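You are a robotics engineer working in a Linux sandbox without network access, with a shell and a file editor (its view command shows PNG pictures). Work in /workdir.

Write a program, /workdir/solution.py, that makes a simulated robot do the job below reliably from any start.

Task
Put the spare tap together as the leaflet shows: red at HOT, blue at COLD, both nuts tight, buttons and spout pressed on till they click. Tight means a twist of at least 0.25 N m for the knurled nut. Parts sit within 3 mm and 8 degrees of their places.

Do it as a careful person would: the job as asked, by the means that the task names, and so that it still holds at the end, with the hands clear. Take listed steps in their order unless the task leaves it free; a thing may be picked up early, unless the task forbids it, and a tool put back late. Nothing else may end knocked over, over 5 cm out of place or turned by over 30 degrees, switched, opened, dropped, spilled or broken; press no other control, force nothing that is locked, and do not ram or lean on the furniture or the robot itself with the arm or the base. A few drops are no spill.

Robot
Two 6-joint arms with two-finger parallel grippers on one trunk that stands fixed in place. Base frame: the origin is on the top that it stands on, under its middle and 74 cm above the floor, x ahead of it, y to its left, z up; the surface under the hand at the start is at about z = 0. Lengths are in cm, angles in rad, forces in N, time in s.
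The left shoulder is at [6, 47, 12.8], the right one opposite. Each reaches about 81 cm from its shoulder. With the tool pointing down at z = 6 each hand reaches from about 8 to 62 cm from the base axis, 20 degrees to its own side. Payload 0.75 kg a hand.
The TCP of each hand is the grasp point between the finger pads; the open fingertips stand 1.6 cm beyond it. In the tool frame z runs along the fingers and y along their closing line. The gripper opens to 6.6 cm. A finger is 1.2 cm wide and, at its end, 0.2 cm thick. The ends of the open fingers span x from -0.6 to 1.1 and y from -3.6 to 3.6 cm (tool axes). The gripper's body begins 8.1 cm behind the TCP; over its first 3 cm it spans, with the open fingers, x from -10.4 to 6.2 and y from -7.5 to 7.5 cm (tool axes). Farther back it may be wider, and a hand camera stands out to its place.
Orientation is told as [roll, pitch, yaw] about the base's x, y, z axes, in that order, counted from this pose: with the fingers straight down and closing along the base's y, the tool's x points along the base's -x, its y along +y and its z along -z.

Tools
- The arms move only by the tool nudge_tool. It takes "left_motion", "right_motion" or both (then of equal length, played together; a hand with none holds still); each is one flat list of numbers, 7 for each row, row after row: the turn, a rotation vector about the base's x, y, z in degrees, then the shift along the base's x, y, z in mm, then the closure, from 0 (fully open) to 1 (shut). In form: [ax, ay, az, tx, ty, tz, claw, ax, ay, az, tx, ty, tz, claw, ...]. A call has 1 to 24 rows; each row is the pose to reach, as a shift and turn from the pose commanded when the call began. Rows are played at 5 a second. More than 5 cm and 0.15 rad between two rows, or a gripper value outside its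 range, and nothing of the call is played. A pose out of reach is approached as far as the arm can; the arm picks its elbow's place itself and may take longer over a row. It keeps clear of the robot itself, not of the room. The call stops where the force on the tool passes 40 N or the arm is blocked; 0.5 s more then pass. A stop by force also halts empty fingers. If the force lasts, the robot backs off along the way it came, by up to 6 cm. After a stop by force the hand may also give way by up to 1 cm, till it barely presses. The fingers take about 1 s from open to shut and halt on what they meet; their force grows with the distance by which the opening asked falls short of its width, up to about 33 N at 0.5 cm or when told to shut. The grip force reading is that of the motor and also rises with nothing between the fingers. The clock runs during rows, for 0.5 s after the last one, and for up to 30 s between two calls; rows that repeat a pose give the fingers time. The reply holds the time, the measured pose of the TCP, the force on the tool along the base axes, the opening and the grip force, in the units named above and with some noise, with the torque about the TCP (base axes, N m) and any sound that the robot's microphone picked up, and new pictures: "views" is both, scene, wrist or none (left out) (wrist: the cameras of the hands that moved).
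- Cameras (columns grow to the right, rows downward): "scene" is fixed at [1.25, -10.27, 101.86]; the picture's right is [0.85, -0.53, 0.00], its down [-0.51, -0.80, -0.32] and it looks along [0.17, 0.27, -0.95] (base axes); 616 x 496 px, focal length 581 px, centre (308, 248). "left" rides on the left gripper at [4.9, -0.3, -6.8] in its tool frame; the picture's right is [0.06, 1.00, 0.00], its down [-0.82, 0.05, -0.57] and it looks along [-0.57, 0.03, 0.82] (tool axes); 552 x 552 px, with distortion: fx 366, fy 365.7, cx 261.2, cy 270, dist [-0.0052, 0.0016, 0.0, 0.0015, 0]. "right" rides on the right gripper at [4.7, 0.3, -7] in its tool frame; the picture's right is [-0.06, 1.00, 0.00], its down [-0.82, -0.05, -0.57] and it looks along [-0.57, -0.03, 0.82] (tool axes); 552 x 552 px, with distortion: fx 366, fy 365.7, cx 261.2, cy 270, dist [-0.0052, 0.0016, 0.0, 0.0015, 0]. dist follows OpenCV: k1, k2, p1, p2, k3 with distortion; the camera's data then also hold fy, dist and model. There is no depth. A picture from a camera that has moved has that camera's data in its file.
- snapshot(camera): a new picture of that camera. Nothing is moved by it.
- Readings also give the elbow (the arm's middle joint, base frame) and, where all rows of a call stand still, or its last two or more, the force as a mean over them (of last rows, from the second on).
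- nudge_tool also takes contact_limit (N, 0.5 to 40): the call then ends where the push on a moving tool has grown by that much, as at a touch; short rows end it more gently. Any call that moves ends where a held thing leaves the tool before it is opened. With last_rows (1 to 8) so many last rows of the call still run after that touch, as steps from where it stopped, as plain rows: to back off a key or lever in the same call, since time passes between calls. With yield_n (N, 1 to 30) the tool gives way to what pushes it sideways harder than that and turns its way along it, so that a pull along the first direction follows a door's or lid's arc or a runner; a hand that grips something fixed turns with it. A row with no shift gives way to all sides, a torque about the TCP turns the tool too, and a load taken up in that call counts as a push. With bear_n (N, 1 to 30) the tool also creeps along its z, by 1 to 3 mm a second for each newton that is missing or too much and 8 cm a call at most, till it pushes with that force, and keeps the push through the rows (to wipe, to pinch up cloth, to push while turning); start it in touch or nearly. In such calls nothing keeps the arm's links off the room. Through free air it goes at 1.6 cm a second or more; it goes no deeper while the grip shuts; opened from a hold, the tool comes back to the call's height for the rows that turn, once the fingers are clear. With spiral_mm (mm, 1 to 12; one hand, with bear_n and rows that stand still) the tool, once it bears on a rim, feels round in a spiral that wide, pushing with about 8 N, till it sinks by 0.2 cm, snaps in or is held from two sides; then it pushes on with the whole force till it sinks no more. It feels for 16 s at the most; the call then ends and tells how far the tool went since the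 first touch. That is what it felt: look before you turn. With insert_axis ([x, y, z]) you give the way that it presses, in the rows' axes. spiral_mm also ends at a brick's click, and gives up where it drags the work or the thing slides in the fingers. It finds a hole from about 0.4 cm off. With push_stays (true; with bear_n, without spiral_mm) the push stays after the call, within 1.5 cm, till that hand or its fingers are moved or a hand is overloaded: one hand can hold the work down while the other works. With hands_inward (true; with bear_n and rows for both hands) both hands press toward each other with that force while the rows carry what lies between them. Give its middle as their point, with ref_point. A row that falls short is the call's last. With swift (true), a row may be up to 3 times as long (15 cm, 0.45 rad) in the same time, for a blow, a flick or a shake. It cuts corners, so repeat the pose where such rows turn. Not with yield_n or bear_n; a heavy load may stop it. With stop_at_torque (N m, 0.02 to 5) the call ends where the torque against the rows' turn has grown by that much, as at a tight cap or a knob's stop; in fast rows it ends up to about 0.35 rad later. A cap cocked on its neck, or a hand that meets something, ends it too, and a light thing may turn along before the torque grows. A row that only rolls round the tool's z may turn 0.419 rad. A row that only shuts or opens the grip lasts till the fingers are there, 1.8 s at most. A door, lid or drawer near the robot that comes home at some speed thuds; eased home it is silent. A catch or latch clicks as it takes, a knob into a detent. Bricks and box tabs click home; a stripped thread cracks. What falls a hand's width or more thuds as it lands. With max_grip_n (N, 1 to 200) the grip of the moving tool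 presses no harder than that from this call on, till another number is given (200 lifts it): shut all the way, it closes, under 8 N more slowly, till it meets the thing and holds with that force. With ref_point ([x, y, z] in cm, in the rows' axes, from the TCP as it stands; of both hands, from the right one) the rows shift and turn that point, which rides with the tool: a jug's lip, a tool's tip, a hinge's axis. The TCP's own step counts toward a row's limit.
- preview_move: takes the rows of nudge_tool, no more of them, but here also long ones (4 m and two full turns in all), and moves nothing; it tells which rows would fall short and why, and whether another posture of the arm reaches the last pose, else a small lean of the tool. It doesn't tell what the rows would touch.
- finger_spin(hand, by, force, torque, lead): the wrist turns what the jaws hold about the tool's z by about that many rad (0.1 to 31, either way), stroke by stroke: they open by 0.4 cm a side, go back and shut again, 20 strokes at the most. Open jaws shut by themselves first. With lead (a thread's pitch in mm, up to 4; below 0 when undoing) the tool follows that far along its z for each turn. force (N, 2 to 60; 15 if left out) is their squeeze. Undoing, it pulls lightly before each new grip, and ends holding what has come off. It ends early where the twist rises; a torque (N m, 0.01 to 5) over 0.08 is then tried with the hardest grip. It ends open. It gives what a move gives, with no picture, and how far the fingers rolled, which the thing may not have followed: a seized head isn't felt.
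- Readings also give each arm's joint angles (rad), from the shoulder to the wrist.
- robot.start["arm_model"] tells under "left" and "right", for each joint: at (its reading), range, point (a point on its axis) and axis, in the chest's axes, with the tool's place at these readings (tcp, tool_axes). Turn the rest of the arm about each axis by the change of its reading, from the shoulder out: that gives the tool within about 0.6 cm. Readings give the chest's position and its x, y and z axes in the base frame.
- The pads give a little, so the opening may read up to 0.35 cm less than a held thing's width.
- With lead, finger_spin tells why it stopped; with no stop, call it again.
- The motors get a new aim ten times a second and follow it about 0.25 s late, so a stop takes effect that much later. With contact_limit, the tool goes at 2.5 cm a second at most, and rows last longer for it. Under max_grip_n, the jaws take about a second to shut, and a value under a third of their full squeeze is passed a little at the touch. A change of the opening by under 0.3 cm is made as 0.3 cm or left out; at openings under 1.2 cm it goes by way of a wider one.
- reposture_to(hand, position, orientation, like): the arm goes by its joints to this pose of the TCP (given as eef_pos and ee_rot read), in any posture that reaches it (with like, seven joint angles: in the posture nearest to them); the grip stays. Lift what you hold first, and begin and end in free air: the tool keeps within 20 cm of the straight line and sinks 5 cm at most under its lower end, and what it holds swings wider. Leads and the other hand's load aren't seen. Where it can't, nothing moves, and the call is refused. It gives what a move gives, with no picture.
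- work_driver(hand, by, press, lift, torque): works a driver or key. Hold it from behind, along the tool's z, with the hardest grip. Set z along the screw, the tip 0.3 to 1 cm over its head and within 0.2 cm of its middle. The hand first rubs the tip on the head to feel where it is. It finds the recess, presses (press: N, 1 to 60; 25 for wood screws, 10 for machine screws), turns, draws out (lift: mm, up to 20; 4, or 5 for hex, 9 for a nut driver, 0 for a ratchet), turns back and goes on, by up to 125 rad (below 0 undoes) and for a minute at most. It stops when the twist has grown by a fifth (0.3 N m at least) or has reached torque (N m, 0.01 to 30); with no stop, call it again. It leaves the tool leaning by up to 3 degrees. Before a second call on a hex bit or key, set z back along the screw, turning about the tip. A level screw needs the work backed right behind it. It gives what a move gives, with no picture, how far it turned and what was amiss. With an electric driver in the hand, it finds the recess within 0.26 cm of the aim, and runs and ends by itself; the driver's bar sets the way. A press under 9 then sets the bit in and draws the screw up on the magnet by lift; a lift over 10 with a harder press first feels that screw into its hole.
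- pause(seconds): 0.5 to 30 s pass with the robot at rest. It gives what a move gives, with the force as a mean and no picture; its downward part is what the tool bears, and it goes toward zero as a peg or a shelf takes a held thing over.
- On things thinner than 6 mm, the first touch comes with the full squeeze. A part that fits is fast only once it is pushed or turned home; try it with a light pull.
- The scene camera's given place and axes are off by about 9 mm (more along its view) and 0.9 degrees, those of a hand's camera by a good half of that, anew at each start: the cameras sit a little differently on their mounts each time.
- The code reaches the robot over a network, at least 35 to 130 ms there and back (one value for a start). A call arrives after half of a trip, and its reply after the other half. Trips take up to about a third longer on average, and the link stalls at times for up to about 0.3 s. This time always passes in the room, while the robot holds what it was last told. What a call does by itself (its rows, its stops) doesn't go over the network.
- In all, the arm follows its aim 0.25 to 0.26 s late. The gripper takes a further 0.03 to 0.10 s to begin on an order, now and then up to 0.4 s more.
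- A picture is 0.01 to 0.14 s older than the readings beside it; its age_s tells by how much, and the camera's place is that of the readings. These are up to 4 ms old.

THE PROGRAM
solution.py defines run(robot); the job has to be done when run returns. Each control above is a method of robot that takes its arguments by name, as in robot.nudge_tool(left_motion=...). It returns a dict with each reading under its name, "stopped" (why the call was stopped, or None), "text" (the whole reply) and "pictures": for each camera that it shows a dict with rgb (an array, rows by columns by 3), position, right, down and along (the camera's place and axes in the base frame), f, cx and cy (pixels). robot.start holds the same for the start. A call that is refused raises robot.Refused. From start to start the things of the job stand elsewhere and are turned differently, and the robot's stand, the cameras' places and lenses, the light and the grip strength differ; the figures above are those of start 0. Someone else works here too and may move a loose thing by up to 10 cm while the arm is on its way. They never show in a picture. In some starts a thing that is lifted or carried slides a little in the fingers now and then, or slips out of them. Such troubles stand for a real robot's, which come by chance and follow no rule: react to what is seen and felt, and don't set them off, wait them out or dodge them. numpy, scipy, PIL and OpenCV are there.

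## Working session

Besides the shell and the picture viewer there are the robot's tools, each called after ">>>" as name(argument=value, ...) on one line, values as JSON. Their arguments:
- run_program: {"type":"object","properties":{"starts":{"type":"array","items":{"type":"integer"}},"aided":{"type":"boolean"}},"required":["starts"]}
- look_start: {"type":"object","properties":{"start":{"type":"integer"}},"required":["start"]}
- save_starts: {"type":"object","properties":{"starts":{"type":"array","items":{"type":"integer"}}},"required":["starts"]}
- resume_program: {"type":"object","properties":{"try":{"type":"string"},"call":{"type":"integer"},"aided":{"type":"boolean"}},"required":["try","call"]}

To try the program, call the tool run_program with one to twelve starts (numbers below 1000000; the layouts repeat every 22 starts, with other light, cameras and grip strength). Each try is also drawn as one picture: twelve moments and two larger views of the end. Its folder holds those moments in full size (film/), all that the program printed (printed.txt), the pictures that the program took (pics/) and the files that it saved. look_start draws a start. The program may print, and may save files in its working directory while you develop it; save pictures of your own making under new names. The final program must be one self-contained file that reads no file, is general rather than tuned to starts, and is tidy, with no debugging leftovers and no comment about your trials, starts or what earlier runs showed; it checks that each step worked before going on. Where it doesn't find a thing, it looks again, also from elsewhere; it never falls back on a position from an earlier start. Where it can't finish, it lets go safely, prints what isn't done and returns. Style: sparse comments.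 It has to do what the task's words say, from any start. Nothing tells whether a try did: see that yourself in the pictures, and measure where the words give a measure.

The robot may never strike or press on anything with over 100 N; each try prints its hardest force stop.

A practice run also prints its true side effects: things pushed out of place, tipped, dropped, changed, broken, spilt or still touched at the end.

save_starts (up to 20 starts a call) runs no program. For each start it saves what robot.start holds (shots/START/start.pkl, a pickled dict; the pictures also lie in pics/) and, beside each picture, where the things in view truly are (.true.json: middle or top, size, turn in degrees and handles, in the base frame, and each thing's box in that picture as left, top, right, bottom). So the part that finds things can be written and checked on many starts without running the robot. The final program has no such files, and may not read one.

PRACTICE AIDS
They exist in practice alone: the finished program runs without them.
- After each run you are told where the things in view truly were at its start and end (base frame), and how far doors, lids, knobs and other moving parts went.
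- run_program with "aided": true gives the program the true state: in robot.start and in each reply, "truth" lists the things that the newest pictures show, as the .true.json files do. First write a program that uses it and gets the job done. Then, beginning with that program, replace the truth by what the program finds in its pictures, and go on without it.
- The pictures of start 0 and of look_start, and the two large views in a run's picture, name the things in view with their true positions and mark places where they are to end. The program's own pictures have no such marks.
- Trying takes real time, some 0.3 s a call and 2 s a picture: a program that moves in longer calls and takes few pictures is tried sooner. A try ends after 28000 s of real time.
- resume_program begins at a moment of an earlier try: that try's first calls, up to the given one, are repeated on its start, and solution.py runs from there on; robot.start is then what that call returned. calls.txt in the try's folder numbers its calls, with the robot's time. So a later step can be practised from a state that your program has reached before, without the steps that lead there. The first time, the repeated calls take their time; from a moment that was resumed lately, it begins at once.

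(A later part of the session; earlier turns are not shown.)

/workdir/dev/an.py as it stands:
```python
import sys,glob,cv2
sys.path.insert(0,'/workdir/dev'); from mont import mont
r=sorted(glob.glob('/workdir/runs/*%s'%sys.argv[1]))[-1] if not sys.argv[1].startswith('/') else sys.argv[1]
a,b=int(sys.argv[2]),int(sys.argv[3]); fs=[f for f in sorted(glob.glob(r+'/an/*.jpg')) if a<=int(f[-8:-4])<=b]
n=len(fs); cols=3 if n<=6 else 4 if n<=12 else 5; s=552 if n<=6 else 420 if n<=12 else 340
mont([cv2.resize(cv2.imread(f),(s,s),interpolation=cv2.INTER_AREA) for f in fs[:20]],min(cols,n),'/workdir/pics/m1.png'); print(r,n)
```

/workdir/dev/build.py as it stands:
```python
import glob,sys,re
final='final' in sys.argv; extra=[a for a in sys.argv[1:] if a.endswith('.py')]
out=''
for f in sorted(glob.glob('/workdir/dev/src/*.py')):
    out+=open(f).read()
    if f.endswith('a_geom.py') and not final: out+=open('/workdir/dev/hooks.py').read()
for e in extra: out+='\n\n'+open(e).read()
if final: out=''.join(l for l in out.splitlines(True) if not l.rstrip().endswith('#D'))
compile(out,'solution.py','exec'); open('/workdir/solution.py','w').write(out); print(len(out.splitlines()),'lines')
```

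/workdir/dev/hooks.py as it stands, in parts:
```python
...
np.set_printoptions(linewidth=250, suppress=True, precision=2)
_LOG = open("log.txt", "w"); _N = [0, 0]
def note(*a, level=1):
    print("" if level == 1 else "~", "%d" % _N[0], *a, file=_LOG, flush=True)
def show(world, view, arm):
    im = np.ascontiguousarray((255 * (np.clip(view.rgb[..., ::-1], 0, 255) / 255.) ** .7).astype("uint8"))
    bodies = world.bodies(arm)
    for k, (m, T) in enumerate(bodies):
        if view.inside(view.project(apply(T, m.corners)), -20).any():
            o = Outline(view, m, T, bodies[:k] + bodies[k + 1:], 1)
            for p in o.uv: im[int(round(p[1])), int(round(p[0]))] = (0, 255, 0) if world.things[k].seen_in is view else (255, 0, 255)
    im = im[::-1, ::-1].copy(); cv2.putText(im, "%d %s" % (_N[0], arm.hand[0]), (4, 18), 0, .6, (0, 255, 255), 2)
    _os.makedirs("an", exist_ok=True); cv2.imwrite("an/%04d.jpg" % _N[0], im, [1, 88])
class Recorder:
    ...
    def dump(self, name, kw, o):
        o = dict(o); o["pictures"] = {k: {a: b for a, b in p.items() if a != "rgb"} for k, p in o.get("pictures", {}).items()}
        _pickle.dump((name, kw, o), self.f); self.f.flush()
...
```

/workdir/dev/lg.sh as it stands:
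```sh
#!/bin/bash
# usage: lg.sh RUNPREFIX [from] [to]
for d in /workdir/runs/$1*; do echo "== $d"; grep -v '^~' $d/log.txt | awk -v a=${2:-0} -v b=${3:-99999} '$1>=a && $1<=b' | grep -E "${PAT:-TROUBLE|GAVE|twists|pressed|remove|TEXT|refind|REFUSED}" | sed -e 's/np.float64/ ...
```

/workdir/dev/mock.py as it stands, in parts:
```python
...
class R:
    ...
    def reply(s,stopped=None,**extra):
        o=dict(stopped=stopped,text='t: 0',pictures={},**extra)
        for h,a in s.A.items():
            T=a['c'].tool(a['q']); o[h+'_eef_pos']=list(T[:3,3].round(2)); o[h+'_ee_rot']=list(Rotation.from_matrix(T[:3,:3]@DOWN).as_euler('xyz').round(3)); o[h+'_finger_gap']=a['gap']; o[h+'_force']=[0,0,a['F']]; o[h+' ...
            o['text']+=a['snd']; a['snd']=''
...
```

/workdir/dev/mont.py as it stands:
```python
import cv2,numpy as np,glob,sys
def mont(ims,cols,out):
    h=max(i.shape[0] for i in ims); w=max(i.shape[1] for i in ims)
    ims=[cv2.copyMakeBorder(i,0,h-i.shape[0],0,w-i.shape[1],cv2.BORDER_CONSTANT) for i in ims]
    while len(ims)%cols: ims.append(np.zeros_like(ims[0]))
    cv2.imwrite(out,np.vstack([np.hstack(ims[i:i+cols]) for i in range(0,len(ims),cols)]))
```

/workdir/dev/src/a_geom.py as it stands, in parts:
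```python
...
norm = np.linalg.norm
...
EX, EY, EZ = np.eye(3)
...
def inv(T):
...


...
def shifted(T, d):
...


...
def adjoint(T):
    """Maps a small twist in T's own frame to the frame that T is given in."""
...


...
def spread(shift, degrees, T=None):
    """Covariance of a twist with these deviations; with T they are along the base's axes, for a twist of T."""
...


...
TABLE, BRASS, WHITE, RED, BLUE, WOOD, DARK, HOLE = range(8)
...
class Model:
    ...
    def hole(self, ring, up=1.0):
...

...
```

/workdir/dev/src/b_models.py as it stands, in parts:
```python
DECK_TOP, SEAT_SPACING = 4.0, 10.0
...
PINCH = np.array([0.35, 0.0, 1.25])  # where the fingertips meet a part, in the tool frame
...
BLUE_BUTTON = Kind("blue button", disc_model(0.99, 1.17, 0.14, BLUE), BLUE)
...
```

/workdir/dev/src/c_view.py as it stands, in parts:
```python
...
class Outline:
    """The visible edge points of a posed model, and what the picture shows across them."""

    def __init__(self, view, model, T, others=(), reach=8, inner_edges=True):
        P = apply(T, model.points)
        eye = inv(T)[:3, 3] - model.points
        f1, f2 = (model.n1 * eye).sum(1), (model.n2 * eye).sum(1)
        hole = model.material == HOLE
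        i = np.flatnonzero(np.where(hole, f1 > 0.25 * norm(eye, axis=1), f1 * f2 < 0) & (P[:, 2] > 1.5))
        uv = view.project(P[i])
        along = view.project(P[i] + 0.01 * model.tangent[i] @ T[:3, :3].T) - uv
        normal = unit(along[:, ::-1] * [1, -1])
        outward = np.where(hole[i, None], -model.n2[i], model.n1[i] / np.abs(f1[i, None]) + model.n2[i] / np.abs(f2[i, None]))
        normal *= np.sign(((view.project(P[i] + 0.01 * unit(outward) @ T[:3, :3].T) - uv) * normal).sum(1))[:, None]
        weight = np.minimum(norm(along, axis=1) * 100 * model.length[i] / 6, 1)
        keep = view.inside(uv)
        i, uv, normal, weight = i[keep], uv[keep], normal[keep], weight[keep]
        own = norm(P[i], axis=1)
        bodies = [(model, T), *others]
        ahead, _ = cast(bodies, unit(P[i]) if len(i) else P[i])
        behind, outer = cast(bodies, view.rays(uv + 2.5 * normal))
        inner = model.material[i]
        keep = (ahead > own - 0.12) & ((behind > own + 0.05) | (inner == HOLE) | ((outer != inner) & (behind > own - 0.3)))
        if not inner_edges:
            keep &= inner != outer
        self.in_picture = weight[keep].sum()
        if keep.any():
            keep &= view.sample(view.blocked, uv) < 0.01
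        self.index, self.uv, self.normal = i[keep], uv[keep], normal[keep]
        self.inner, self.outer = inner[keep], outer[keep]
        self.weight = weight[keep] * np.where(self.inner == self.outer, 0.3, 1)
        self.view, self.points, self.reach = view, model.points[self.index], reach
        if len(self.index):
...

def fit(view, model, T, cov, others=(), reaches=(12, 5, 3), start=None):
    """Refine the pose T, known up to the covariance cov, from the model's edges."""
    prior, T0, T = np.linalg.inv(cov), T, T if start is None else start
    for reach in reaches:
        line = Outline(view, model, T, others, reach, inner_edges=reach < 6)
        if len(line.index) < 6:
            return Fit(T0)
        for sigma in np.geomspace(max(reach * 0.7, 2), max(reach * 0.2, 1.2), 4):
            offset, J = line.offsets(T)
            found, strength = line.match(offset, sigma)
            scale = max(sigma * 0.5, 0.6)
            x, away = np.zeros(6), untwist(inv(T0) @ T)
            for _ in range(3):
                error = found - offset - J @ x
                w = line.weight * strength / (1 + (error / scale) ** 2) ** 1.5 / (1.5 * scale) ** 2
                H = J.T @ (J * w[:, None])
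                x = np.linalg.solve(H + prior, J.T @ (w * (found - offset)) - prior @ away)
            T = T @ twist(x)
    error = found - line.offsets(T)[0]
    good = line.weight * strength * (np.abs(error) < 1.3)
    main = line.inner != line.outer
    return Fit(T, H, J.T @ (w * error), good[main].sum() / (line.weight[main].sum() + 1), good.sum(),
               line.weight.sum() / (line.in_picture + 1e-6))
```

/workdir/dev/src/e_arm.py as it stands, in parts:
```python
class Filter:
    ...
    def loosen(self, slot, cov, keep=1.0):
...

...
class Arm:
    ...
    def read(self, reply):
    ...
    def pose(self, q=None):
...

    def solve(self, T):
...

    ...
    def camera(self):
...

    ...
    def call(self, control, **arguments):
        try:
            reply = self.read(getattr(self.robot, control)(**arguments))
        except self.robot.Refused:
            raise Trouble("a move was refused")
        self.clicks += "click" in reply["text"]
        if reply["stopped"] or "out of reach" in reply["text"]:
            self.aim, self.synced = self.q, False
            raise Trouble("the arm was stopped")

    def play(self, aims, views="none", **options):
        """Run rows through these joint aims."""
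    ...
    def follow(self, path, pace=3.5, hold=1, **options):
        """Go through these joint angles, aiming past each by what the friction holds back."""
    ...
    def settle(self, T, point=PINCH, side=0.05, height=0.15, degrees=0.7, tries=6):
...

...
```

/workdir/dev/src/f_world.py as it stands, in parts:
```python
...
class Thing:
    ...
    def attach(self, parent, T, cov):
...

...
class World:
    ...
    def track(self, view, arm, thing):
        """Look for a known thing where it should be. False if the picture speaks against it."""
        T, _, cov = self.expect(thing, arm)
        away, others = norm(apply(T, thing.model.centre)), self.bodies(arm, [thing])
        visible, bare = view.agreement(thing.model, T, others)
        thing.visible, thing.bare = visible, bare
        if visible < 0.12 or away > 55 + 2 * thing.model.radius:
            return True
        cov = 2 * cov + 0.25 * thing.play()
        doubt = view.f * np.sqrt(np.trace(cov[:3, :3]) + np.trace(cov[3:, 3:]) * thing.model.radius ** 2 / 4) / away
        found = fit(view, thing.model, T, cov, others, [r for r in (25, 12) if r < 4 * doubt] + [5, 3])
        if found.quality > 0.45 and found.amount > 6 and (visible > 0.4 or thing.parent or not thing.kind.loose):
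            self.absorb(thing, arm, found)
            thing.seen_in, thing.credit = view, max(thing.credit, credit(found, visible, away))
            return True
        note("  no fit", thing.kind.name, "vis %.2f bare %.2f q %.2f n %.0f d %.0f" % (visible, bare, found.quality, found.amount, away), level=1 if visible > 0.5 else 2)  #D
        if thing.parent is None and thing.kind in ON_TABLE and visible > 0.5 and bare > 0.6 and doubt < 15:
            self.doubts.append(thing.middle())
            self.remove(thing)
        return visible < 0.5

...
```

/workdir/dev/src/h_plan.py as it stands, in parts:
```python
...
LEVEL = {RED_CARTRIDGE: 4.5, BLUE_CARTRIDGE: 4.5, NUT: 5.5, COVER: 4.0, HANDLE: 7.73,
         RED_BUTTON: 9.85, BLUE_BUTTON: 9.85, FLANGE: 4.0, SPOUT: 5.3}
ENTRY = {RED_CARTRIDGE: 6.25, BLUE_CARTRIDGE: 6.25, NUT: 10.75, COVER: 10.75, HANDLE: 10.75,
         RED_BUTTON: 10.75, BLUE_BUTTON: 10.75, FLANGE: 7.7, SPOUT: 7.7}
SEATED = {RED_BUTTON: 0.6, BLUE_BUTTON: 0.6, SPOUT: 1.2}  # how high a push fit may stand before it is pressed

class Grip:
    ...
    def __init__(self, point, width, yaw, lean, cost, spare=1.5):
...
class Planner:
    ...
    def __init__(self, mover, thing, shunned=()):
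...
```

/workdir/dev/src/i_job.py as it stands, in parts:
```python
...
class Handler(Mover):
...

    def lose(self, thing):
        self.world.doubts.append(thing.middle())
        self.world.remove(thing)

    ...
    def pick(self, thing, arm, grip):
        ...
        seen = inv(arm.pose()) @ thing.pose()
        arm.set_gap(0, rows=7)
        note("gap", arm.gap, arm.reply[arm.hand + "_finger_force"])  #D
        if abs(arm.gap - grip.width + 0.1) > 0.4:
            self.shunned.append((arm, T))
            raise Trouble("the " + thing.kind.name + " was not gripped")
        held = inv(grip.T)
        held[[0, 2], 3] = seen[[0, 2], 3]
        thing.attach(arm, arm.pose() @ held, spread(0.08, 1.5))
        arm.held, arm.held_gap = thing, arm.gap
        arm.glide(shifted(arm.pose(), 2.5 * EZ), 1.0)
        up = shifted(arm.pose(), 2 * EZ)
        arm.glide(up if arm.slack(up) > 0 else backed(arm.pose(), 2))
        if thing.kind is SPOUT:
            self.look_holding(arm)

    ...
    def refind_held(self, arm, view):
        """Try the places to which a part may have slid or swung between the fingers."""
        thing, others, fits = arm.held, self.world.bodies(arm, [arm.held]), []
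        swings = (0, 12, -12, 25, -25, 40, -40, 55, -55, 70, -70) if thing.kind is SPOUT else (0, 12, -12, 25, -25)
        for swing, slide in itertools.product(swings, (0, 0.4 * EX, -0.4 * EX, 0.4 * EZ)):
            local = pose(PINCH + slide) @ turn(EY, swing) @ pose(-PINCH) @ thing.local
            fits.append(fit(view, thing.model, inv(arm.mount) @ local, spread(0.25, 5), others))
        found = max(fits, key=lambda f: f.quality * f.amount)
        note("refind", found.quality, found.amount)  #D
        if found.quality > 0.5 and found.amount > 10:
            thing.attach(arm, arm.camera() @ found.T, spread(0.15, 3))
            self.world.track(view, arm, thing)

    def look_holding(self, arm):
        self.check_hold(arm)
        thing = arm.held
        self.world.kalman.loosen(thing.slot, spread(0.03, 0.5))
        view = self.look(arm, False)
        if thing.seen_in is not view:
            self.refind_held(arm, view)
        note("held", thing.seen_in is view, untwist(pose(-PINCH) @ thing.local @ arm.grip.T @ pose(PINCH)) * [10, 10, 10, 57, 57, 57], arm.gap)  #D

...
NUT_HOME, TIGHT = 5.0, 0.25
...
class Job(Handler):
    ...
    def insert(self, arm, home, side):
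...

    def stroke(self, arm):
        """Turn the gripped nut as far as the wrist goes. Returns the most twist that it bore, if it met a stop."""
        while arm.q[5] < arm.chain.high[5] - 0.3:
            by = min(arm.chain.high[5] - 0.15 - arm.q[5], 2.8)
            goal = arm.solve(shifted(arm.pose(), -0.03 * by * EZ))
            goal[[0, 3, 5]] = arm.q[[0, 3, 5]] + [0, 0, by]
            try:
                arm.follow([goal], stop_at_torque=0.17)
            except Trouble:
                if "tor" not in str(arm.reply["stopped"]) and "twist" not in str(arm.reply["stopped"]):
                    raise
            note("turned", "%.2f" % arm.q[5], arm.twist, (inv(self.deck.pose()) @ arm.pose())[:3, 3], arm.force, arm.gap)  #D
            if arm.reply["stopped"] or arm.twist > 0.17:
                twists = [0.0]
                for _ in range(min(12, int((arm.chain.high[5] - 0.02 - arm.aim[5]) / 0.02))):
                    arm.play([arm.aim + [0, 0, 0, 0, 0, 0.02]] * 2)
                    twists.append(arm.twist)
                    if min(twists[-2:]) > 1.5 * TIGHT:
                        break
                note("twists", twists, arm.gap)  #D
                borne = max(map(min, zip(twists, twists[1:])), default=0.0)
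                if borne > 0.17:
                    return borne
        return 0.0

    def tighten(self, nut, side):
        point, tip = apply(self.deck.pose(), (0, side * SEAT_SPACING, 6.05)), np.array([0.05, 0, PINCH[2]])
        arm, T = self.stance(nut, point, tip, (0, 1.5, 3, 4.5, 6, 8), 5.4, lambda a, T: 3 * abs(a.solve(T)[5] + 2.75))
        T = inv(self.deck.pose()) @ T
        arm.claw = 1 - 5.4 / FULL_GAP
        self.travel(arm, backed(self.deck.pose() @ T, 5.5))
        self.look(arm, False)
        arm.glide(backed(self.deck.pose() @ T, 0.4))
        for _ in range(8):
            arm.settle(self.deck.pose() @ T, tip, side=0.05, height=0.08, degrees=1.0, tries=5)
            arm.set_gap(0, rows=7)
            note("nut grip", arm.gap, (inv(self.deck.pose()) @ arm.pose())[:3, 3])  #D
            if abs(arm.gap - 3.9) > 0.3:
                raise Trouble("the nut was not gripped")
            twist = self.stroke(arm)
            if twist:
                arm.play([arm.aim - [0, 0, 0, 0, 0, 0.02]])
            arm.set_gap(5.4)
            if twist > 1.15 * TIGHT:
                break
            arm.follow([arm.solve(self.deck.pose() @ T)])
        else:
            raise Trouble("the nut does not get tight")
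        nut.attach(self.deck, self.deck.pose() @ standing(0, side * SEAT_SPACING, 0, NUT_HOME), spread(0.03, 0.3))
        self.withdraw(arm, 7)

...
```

```bash
cd /workdir && PAT='pick nut|gap 3|held|TEXT|entry nut|lowered nut' dev/lg.sh 015_start15 170 345 | head -60;  PAT='nut grip|turned|TEXT' dev/lg.sh 015_start9 140 310; python dev/an.py 015_start15 268 335
```

```text
== /workdir/runs/015_start15
 180 pick nut left [ 0.06 0.31 0.38 0.49 -0.14 0.06] [ 0.2 -0.6 0.9]
 181 gap 3.92 32.9
 185 held True [-0.63 -0.38 -0.63 -2.95 -1.81 0.21] 3.92
 188 held True [-0.17 -0.33 -1. -3.71 -1.79 0.28] 3.92
 193 entry nut [-0.13 0.17 56.13 -0.55 -0.01 -0.19]
 207 lowered nut [-0.42 -0.3 0.3 0.38 0.12 0.24] [ 1.2 0.3 12.8]
 208 held True [ 0.07 -0.22 -1.4 -3.15 -2.22 0.39] 3.92
 252 TEXT nudge_tool ['stopped in row 20 (left hand): the torque grew by the amount asked; ']
 277 pick nut right [ 0.11 0.11 0.5 0.26 -0.14 -0.1 ] [0.9 2. 2.4]
 278 gap 3.94 33.3
 279 TEXT nudge_tool ['stopped in row 7 (right hand): the held thing left the tool; ']
 293 pick nut right [ 0.23 -0.9 0.07 0.09 0.79 0.13] [-2. -3.7 -0.3]
 294 gap 3.94 33.0
 296 TEXT nudge_tool ['stopped in row 1 (right hand): the held thing left the tool; ']
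 308 pick nut right [-0.06 0.38 0.81 -0.07 -0.23 0.18] [0.4 1.3 2.7]
 309 gap 3.94 33.4
 313 held True [ 0.18 -0.16 -1.24 -3.14 -2.96 0.53] 3.94
 316 held True [ 0.66 -0.13 -1.39 -2.73 -4. 0.11] 3.94
 320 entry nut [ 0.12 0.31 55.77 -0.26 0.04 -0.09]
 337 lowered nut [-0.4 -0.74 1.76 -0.91 0.97 -0.15] [4.8 5.1 4.3]
 338 held True [ 1.06 -0.04 -1.56 -2.59 -5.25 0.27] 3.94
== /workdir/runs/015_start9
 154 nut grip 3.92 [0.1 9.87 7.33]
 155 turned 0.11 0.05 [-0.1 10.06 7.29] [-13.4 10.5 1.5] 3.92
 156 turned 2.90 0.06 [0.13 9.98 7.25] [-1. -0.1 0.8] 3.9
 165 nut grip 3.9 [-0.09 10.13 7.27]
 166 turned 0.10 0.06 [0.02 9.94 7.32] [ 5.3 -3.4 -0.1] 3.89
 167 turned 2.90 0.01 [-0.12 10.05 7.28] [-2.8 1.5 -0.1] 3.89
 173 nut grip 3.93 [-0.03 10.04 7.31]
 174 turned 0.11 0.07 [0.05 9.96 7.25] [-6.9 4. -0.6] 3.93
 175 turned 2.91 0.0 [-0.05 10.02 7.18] [-5.7 3.5 1.3] 3.92
 184 nut grip 3.96 [-0.02 10.01 7.35]
 185 turned 0.07 0.59 [-0.27 10.21 7.34] [-6.8 4.6 1.8] 3.92
 240 nut grip 3.96 [ -0.05 -10.12 7.28]
 241 turned 0.04 0.02 [ -0.1 -10.06 7.4 ] [ 2.2 3.9 -0.7] 3.96
 242 turned 2.83 0.05 [ -0.04 -10.08 7.32] [ 1.4 1.7 -6.2] 3.94
 251 nut grip 3.9 [ 0.02 -10.02 7.39]
 252 turned 0.05 0.05 [ -0.15 -10.07 7.28] [ -8.2 -11.7 -0.1] 3.89
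 253 turned 2.84 0.03 [-0.02 -9.98 7.04] [3.5 4.8 4.7] 3.9
 262 nut grip 3.92 [ -0.06 -10.09 7.28]
 263 turned 0.04 0.03 [ -0.11 -10.08 7.15] [4. 9.2 2.1] 3.89
 264 turned 2.84 0.04 [ -0.02 -10.04 7.06] [ 7.2 10.2 4.9] 3.9
 273 nut grip 3.95 [ -0.03 -10.1 7.68]
 274 TEXT nudge_tool ['stopped in row 5 (right hand): the torque grew by the amount asked; ']
 274 turned -2.36 -0.07 [ -0.04 -10.1 7.67] [ 0.8 -0.1 0.3] 3.95
 287 turned 0.67 0.02 [ 0. -9.95 7.69] [0.5 2.5 3. ] 3.94
 288 TEXT nudge_tool ['stopped in row 8 (right hand): the held thing left the tool; ']
 297 nut grip 3.96 [ -0.09 -10.12 7.24]
 298 turned 0.05 0.03 [ -0.05 -10. 7.13] [ -9.4 -13.3 -0.2] 3.95
 299 TEXT nudge_tool ['stopped in row 8 (right hand): the torque grew by the amount asked; ']
 299 turned 0.97 -0.32 [ 0.33 -10.06 7.09] [3.9 5.6 4.9] 3.92
/workdir/runs/015_start15 10
```

View /workdir/pics/m1.png

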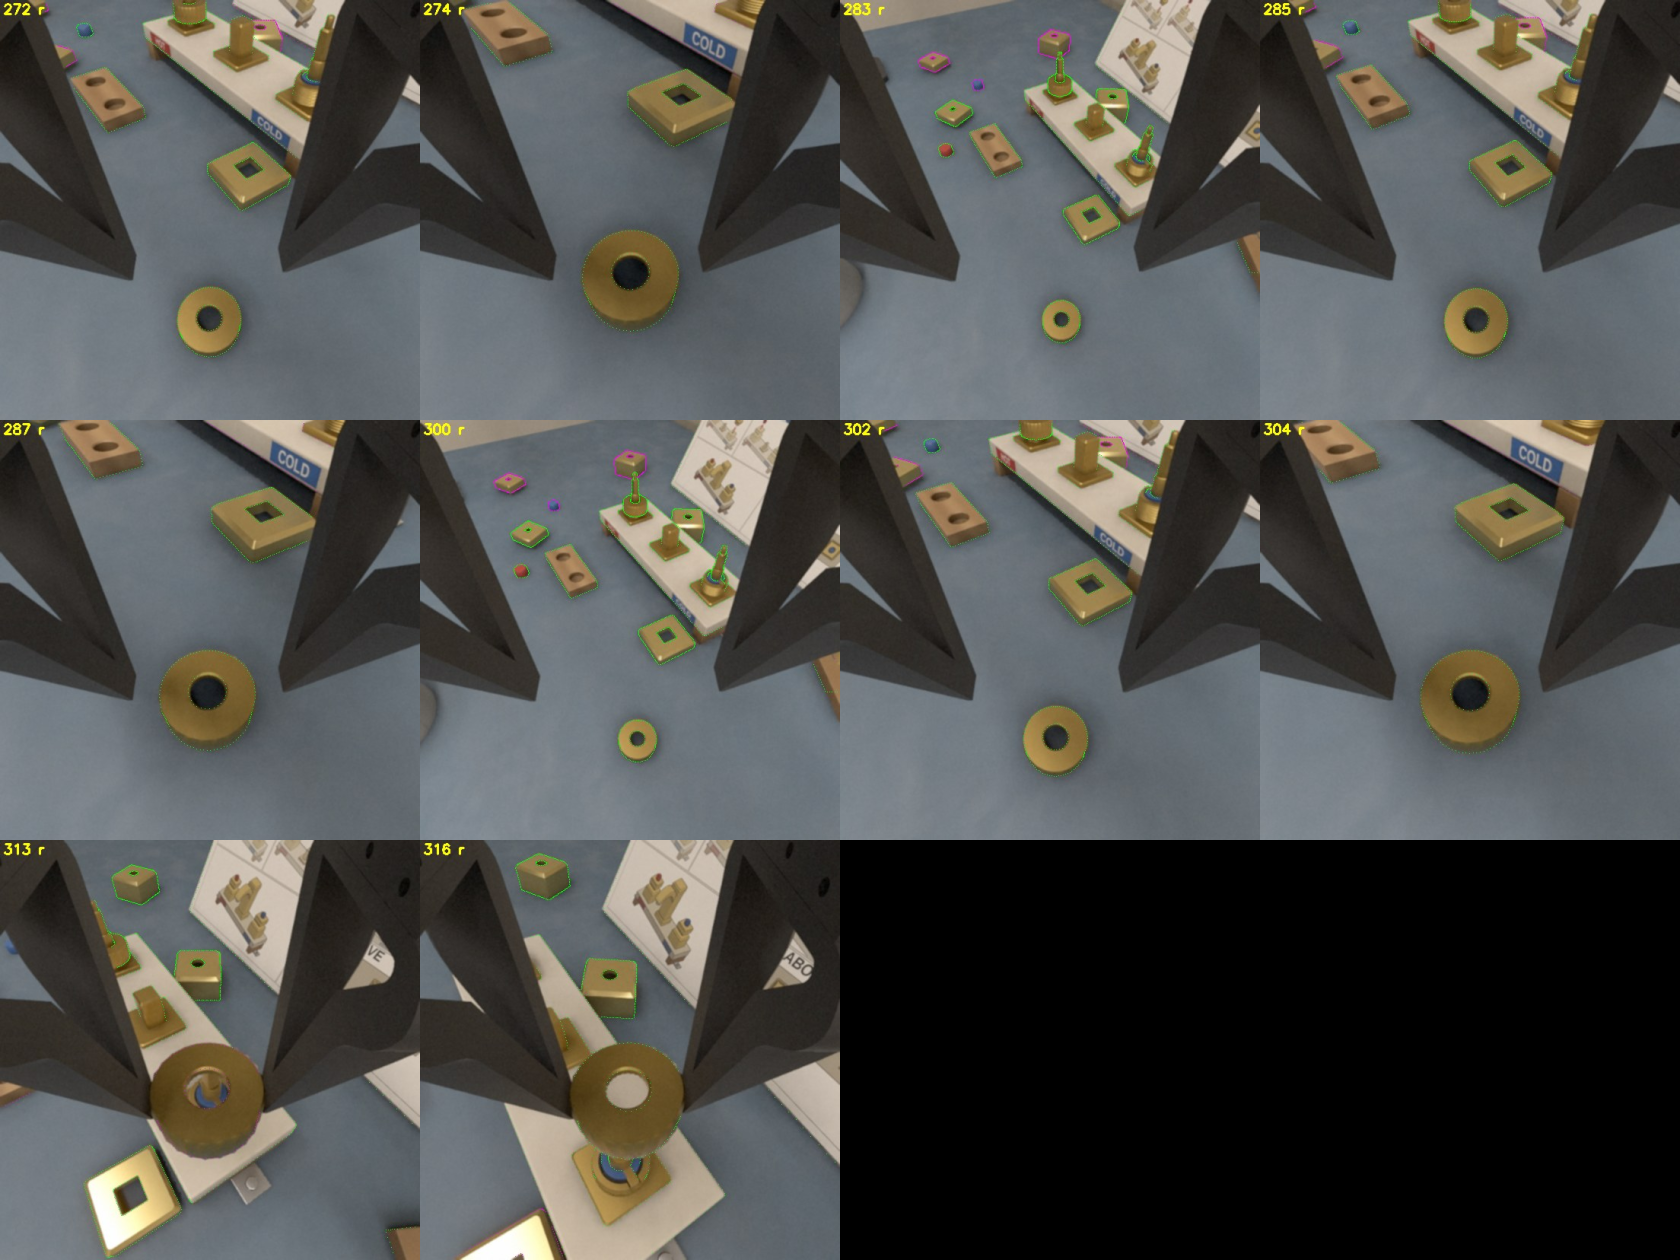

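```bash
cd /workdir && ls runs/015_start15/pics | head -3; ls runs/015_start15/pics | wc -l; PAT='flange|handle \[' dev/lg.sh 015_start15 400 720; grep '^~' runs/015_start15/log.txt | awk '$2>=420 && $2<=424' | grep try | cut -c1-100; cat dev/lib.py | head -70; cat dev/ba.py | head -60
```

```text
000_left.json
000_left.png
000_right.json
220
== /workdir/runs/015_start15
 420 no fit flange vis 1.00 bare 0.90 q 0.00 n 0 d 38
 420 remove flange [32.3 -6.09 0.68]
 453 new handle [28.37 -1.73 1.05] yaw -1 tilt 0 q 0.67 trust 0.59
 502 plan handle [23.77 23.58 1.05] 22 28 cost 0.2 ('left', 0, array([40.02, 15.44, 7.69]), True)
 504 remove handle [28.37 -1.73 1.05]
 504 new flange [27.63 -2.09 0.65] yaw -1 tilt 0 q 0.89 trust 0.78
 526 entry handle [-0.14 -0.13 32.31 0.93 -0.45 -0.35]
 538 lowered handle [ 0.76 0.69 1.59 -0.22 0.34 0.17] [ 1.1 -2.3 14.6]
 544 plan handle [25.56 42.83 1.05] 25 36 cost 4.9 ('left', 26, array([40.19, -4.56, 7.7 ]), True)
 571 entry handle [-0.51 -0.06 32.55 -0.2 -0.11 -0.14]
 575 lowered handle [-1.69 1.09 22.3 0.32 0.02 0.12] [ 0.4 1.4 12.4]
 586 entry handle [ 0.02 -0.01 26.29 0. -0.52 -0.11]
 596 lowered handle [-0.33 -0.41 1.96 0.24 -0.33 0.19] [ 1.6 -3.6 11.1]
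import sys,os,glob,json,pickle
sys.path.insert(0,'/workdir/dev')
from mont import mont
for _f in sorted(glob.glob('/workdir/dev/src/*.py')): exec(compile(open(_f).read(),_f,'exec'))
np.set_printoptions(linewidth=200,suppress=True,precision=3)
def loadpic(f):
    d=json.load(open(f[:-4]+'.json')); d['rgb']=cv2.imread(f)[...,::-1].copy(); return d
def note(*a,level=1): pass
def show(*a): pass
def draw(view,bodies,s=2,crop=None,gam=.7):
    im=(255*(np.clip(view.rgb[...,::-1],0,255)/255.)**gam).astype('uint8'); im=cv2.resize(im,None,fx=s,fy=s,interpolation=cv2.INTER_CUBIC)
    allp=[]
    for k,(m,T) in enumerate(bodies):
        o=Outline(view,m,T,[b for j,b in enumerate(bodies) if j!=k],3)
        if not len(o.index): continue
        f,st=o.match(np.zeros(len(o.index)),1.5)
        for p,e,a in zip(o.uv,f,st):
            cv2.circle(im,tuple(np.round(((p+.5)*s-.5)*16).astype(int)),12,(0,255,0) if abs(e)<1.3 and a>.3 else (0,0,255),-1,cv2.LINE_AA,4)
        if k==0: allp=o.uv
    if crop and len(allp):
        c=(allp.min(0)+allp.max(0))/2*s; im=cv2.getRectSubPix(im,(crop,crop),(float(round(c[0])),float(round(c[1]))))
    return im[::-1,::-1].copy()
def refine_dims(name,d,obs,free,colour=RED,rounds=((12,8),(8,5),(5,3),(5,3),(3,),(3,)),sig=.3,builder=None,verbose=True):
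    """obs: list of dict(view,T0,cov,T,others). joint solve of dims and poses"""
    builder=builder or build
    d=dict(d); d0=dict(d)
    for reaches in rounds:
        cache={}
        def get(var):
            if var not in cache:
                m=builder(name,d,var); dP=[]
                for k in free:
                    E=np.vstack(builder(name,{**d,k:d[k]+1e-3},var).edges)[m.edge_of]
                    dP.append((E[:,:3]*(1-m.share)+E[:,3:6]*m.share-m.points)/1e-3)
                cache[var]=m,np.array(dP)
            return cache[var]
        n=len(free)
        A=np.eye(n)/sig**2; b=np.array([d0[k]-d[k] for k in free])/sig**2; qs=[]; back=[]
        for o in obs:
            mm,dP=get(o.get('var',colour))
            f=fit(o['view'],mm,o['T0'],o['cov'],o.get('others',()),reaches,start=o.get('T')); o['T']=f.T; o['fit']=f; qs.append(f.quality)
            line=Outline(o['view'],mm,f.T,o.get('others',()),reaches[-1]+1)
            if len(line.index)<6: back.append(None); continue
            off,J=line.offsets(f.T); e,st=line.match(off,reaches[-1]*.6); sc=max(.5,reaches[-1]*.25)
            w=line.weight*st/(1+(e/sc)**2)**1.5/.8**2
            Jd=np.einsum('kni,ni->nk',dP[:,line.index],J[:,:3]); pr=np.linalg.inv(o['cov'])
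            Hp=np.linalg.inv(J.T@(J*w[:,None])+pr); C=Jd.T@(J*w[:,None]); gp=J.T@(w*e)-pr@untwist(inv(o['T0'])@f.T)
            A+=Jd.T@(Jd*w[:,None])-C@Hp@C.T; b+=Jd.T@(w*e)-C@Hp@gp; back.append((Hp,C,gp))
        x=np.linalg.solve(A,b)
        for o,bk in zip(obs,back):
            if bk: o['T']=o['T']@twist(bk[0]@(bk[2]-bk[1].T@x))
        for k,v in zip(free,x): d[k]+=v
    sd=np.sqrt(np.diag(np.linalg.inv(A)))
    if verbose: print(name,' '.join(f'{k}={d[k]:.3f}({s:.3f})' for k,s in zip(free,sd)),'q',np.round(np.percentile(qs,[0,25,50,100]),2))
    return d
def refine_shared(name,d,groups,free,builder,rounds=(8,5,5,3,3,3),sig=.3):
    """groups: list of dict(cov, X, obs=[dict(view,T0,var,others)]); pose = T0 @ X"""
    d=dict(d); d0=dict(d); n=len(free)
    for reach in rounds:
        cache={}
        def get(var):
            if var not in cache:
                m=builder(name,d,var); dP=[]
                for k in free:
                    E=np.vstack(builder(name,{**d,k:d[k]+1e-3},var).edges)[m.edge_of]
                    dP.append((E[:,:3]*(1-m.share)+E[:,3:6]*m.share-m.points)/1e-3)
                cache[var]=m,np.array(dP)
            return cache[var]
        N=n+6*len(groups); A=np.zeros((N,N)); b=np.zeros(N); A[:n,:n]=np.eye(n)/sig**2; b[:n]=np.array([d0[k]-d[k] for k in free])/sig**2; es=[]
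        for gi,g in enumerate(groups):
            sl=np.arange(n+6*gi,n+6*gi+6); pr=np.linalg.inv(g['cov']); A[np.ix_(sl,sl)]+=pr; b[sl]-=pr@untwist(g['X']); ix=np.r_[np.arange(n),sl]
            for o in g['obs']:
                m,dP=get(o['var']); T=o['T']=o['T0']@g['X']; line=Outline(o['view'],m,T,o.get('others',()),reach)
                if len(line.index)<6: continue
                off,J=line.offsets(T); e,st=line.match(off,reach*.6); sc=max(.5,reach*.25); es+=list(e[st>.5])
                w=line.weight*st/(1+(e/sc)**2)**1.5/.8**2
                J=np.c_[np.einsum('kni,ni->nk',dP[:,line.index],J[:,:3]),J]; A[np.ix_(ix,ix)]+=J.T@(J*w[:,None]); b[ix]+=J.T@(w*e)
        x=np.linalg.solve(A,b)
        for k,v in zip(free,x): d[k]+=v
        for gi,g in enumerate(groups): g['X']=g['X']@twist(x[n+6*gi:n+6*gi+6])
    sd=np.sqrt(np.diag(np.linalg.inv(A)))
    print(name,' '.join(f'{k}={d[k]:.3f}({s:.3f})' for k,s in zip(free,sd)),'err',np.percentile(np.abs(es),[50,90]))
```

```bash
cd /workdir && ls runs/015_start15/pics | sed -n 60,70p | tr '\n' ' '; python - <<'E'
import cv2,glob,numpy as np
fs=sorted(glob.glob('runs/015_start15/pics/*_right.png'))
print([f[-14:-10] for f in fs])
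E
```

```text
086_left.png 090_left.json 090_left.png 094_right.json 094_right.png 097_right.json 097_right.png 101_left.json 101_left.png 103_left.json 103_left.png ['/000', '/024', '/026', '/029', '/031', '/034', '/037', '/039', '/042', '/057', '/067', '/070', '/072', '/075', '/079', '/081', '/094', '/097', '/108', '/111', '/113', '/115', '/118', '/169', '/171', '/184', '/187', '/198', '/203', '/314', '/316', '/325', '/327', '/329', '/343', '/345', '/347', '/357', '/360', '/382', '/387', '/389']
```

```bash
cd /workdir && df -h /workdir | tail -1; python - <<'E'
import cv2,glob,numpy as np,sys
sys.path.insert(0,'dev'); from mont import mont
ims=[]
for n,c in ((316,(262,290)),(347,(262,290)),(357,(262,290)),(360,(262,290))):
    im=cv2.imread(f'runs/015_start15/pics/{n}_right.png')[::-1,::-1]
    im=(255*(im/255.)**.7).astype('uint8')
    ims.append(cv2.resize(im[230:440,170:380],None,fx=2.6,fy=2.6,interpolation=cv2.INTER_CUBIC))
mont(ims[1:],3,'pics/m1.png')
s=open('dev/hooks.py').read()
s=s.replace("    im = im[::-1, ::-1].copy();","""    _pickle.dump(dict(call=_N[0], hand=arm.hand, gap=arm.gap, mount=arm.mount, balance=arm.balance, camera=arm.camera(), truth=arm.reply.get("truth"), things=[(t.kind.name, T, t.seen_in is view, type(t.parent).__name__) for t, (m, T) in zip(world.things, bodies)]), _ST); _ST.flush()
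    im = im[::-1, ::-1].copy();""").replace('_LOG = open("log.txt", "w");','_LOG = open("log.txt", "w"); _ST = open("states.pkl", "wb");')
open('dev/hooks.py','w').write(s)
E
```

```text
/dev/vda        252G  2.4G   79G   3% /
```

View /workdir/pics/m1.png

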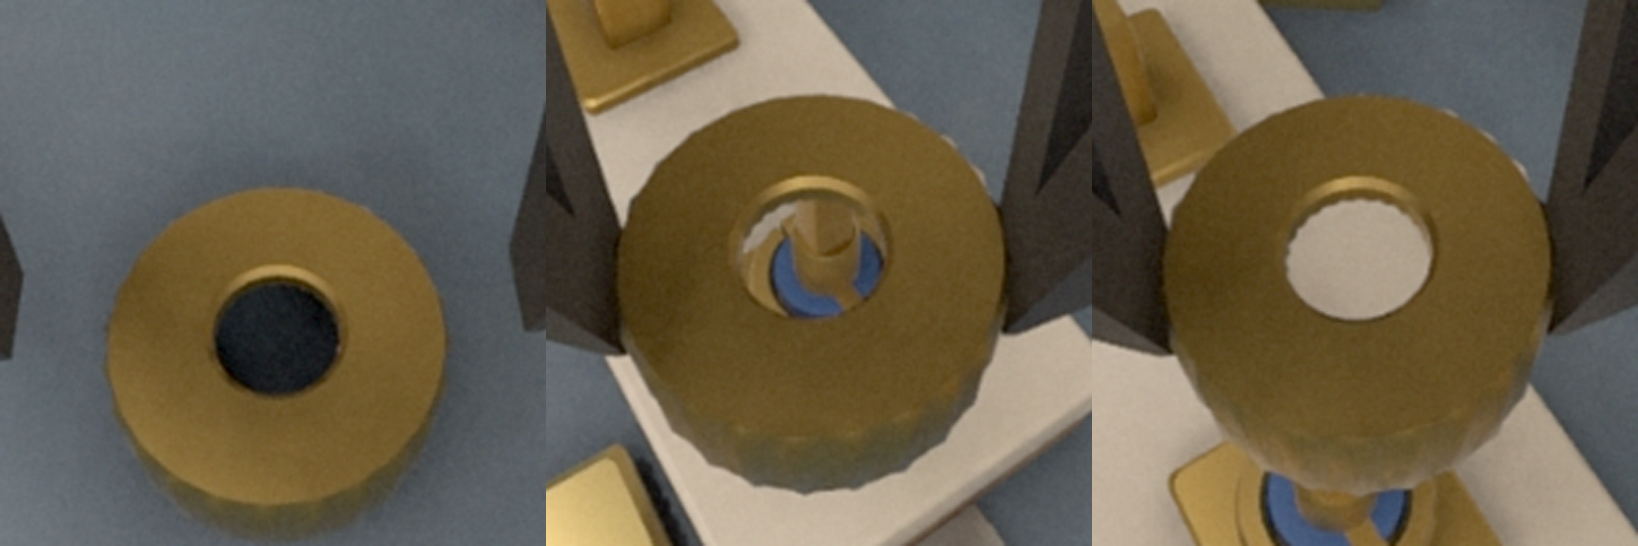

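```bash
cd /workdir && python - <<'E'
def sub(f,a,b,n=1):
    s=open(f).read(); assert a in s,(f,a); open(f,'w').write(s.replace(a,b,n))
f='dev/src/c_view.py'
sub(f,"def __init__(self, view, model, T, others=(), reach=8, inner_edges=True):","def __init__(self, view, model, T, others=(), reach=8, inner_edges=True, lifted=False):")
sub(f,"""        i = np.flatnonzero(np.where(hole, f1 > 0.25 * norm(eye, axis=1), f1 * f2 < 0) & (P[:, 2] > 1.5))
""","""        rim = (f1 > 0.25 * norm(eye, axis=1)) & ((f2 > 0) | (not lifted))
        i = np.flatnonzero(np.where(hole, rim, f1 * f2 < 0) & (P[:, 2] > 1.5))
""")
sub(f,"""        if not inner_edges:
""","""        if lifted:  # anything may show through a hole
            inner, outer = (np.where(hole[i], BRASS, m) for m in (inner, outer))
            keep |= hole[i] & (ahead > own - 0.12)
        if not inner_edges:
""")
sub(f,"reaches=(12, 5, 3), start=None):","reaches=(12, 5, 3), start=None, lifted=False):")
sub(f,"line = Outline(view, model, T, others, reach, inner_edges=reach < 6)","line = Outline(view, model, T, others, reach, reach < 6, lifted)")
f='dev/src/f_world.py'
sub(f,"[r for r in (25, 12) if r < 4 * doubt] + [5, 3])","[r for r in (25, 12) if r < 4 * doubt] + [5, 3],\n                    lifted=thing.parent is not None)")
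f='dev/src/e_arm.py'
sub(f,'''self.clicks += "click" in reply["text"]''','''self.clicks += "snap" in reply["text"] or "click" in reply["text"]''')
f='dev/src/h_plan.py'
sub(f,"RED_BUTTON: 9.85, BLUE_BUTTON: 9.85,","RED_BUTTON: 10.0, BLUE_BUTTON: 10.0,")
sub(f,"RED_BUTTON: 0.6, BLUE_BUTTON: 0.6,","RED_BUTTON: 0.5, BLUE_BUTTON: 0.5,")
f='dev/src/i_job.py'
sub(f,"spread(0.25, 5), others))","spread(0.25, 5), others, lifted=True))")
sub(f,"thing.attach(arm, arm.pose() @ held, spread(0.08, 1.5))","thing.attach(arm, arm.pose() @ held, self.slip(held))")
sub(f,"self.world.kalman.loosen(thing.slot, spread(0.03, 0.5))","self.world.kalman.loosen(thing.slot, 0.2 * self.slip(thing.local))")
sub(f,"    def lose(self, thing):",'''    @staticmethod
    def slip(held):
        """How a part may sit differently between the fingers than it is thought to."""
        A = adjoint(inv(held) @ pose(PINCH))
        return A @ spread([0.08, 0.03, 0.08], [0.7, 2.0, 0.7]) @ A.T

    def lose(self, thing):''')
s=open(f).read()
a=s.index("                twists = [0.0]"); b=s.index("        return 0.0\n")
s=s[:a]+'''                borne = self.wring(arm)
                if borne > 0.17:
                    return borne
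'''+s[b:]
s=s.replace("    def stroke(self, arm):",'''    def wring(self, arm):
        """Turn on in small steps till the twist is well over what makes a nut tight. Returns the twist borne."""
        twists = [0.0]
        while len(twists) < (20 if max(twists) > 0.14 else 6) and arm.aim[5] < arm.chain.high[5] - 0.04:
            arm.play([arm.aim + [0, 0, 0, 0, 0, 0.025]] * 2)
            twists.append(arm.twist)
            if min(twists[-2:]) > 1.6 * TIGHT:
                break
        note("twists", twists, arm.gap)  #D
        return max(map(min, zip(twists, twists[1:])), default=0.0)

    def stroke(self, arm):''')
s=s.replace('''if "tor" not in str(arm.reply["stopped"]) and "twist" not in str(arm.reply["stopped"]):''','''if "torque" not in str(arm.reply["stopped"]):''')
s=s.replace("(0, side * SEAT_SPACING, 6.05)","(0, side * SEAT_SPACING, 5.95)")
s=s.replace('''        for _ in range(8):
            arm.settle(self.deck.pose() @ T, tip, side=0.05, height=0.08, degrees=1.0, tries=5)
''','''        for count in range(9):
            goal = shifted(self.deck.pose() @ T, -0.1 * min(count, 3) * EZ)
            arm.settle(goal, tip, side=0.06, height=0.1, degrees=1.5, tries=9)
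''')
s=s.replace("if twist > 1.15 * TIGHT:\n","firm += (twist > 1.15 * TIGHT) + (twist > 1.4 * TIGHT)\n            if firm > 1:\n")
s=s.replace("        for count in range(9):","        firm = 0\n        for count in range(9):")
s=s.replace("arm.follow([arm.solve(self.deck.pose() @ T)])","arm.follow([arm.solve(goal)])")
open(f,'w').write(s)
E
grep CHECKPOINT runs/015_start4/log.txt | tail -2; grep CHECKPOINT runs/015_start15/log.txt | tail -1; grep CHECKPOINT runs/015_start9/log.txt | tail -1; python dev/build.py; grep '^~' runs/015_start9/log.txt | awk '$2>=265 && $2<=273' | cut -c1-250
```

```text
 465 CHECKPOINT 7
 509 CHECKPOINT 8
 602 CHECKPOINT 8
 492 CHECKPOINT 8
1949 lines
~ 268 right adjust [-2.01  1.18 -0.3   0.12  0.07  0.24] want [ 0.    0.    0.   10.74  1.27 -4.51] got [-0.13  0.95  1.31 12.2   6.07 -6.1 ] lag [ 0.7   7.54 15.15 -1.91 -3.29  1.56] [-6.1 -8.8 -2.2]
~ 269 right adjust [ 0.97  1.    0.72  0.1  -0.76 -0.1 ] want [ 0.    0.   -2.21  0.   -4.37  0.  ] got [ -0.52   1.97 -13.02   1.83  -0.44  -0.66] lag [ 0.19  9.51 10.04 -0.08  5.58  0.9 ] [-6.7 -9.1  0. ]
~ 270 right adjust [-0.56 -1.23 -2.19 -0.49 -0.45 -0.11] want [ 0.    0.    6.58 -1.57  0.    0.  ] got [ -0.21   0.85  23.47  -1.78 -18.16  -1.01] lag [ -0.02  10.37  20.42   2.27 -12.59  -0.11] [-3.9 -4.5 -1.8]
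~ 271 right adjust [-0.25  0.03  5.41 -0.14 -0.58 -0.15] want [  0.     0.   -18.04   0.    18.94   2.66] got [ 0.81  0.07 -2.36 -1.89  8.37  1.32] lag [  0.79  10.44  28.97   0.39 -15.31  -4.88] [-4.4 -7.6 -1.5]
~ 272 right adjust [ 0.56  1.01  4.81  0.2  -0.7  -0.12] want [  0.     0.   -15.86   0.    10.67   1.99] got [ -0.67  -0.4  -17.8    0.72  14.68  -0.02] lag [ 0.12 10.04 22.33  1.11 -8.13 -6.48] [-6.1 -8.8 -2.7]
```

```bash
cd /workdir; ls dev dev/src runs | head -100; wc -l dev/src/*.py solution.py; cat dev/N; cat dev/CK 2>/dev/null
```

```text
dev:
N
an.py
ba.py
build.py
data1.py
deckobs.pkl
exp2.py
explib.py
fit_spout.py
fit_stands.py
hooks.py
kin.py
layouts.json
lg.sh
lib.py
mk.sh
mock.py
models_dev.py
mont.py
score.py
spout.pkl
src
t1.py
t2.py
t3.py
t4.py
t5.py
t6.py
t7.py
t8.py
t9.py
x_nut.py
x_survey.py

dev/src:
a_geom.py
b_models.py
c_view.py
d_kin.py
e_arm.py
f_world.py
g_motion.py
h_plan.py
i_job.py

runs:
003_start2
004_start0
005_start0
006_start0
007_start13
007_start17
007_start24
007_start5
008_start10
008_start17
008_start18
008_start4
009_start10
009_start17
009_start18
010_start10
010_start17
011_start0
011_start4
012_start0
012_start15
012_start8
012_start9
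013_start4
014_start4
015_start15
015_start4
015_start9
   201 dev/src/a_geom.py
   126 dev/src/b_models.py
   280 dev/src/c_view.py
    60 dev/src/d_kin.py
   255 dev/src/e_arm.py
   289 dev/src/f_world.py
   174 dev/src/g_motion.py
   138 dev/src/h_plan.py
   357 dev/src/i_job.py
  1949 solution.py
  3829 total
12
```

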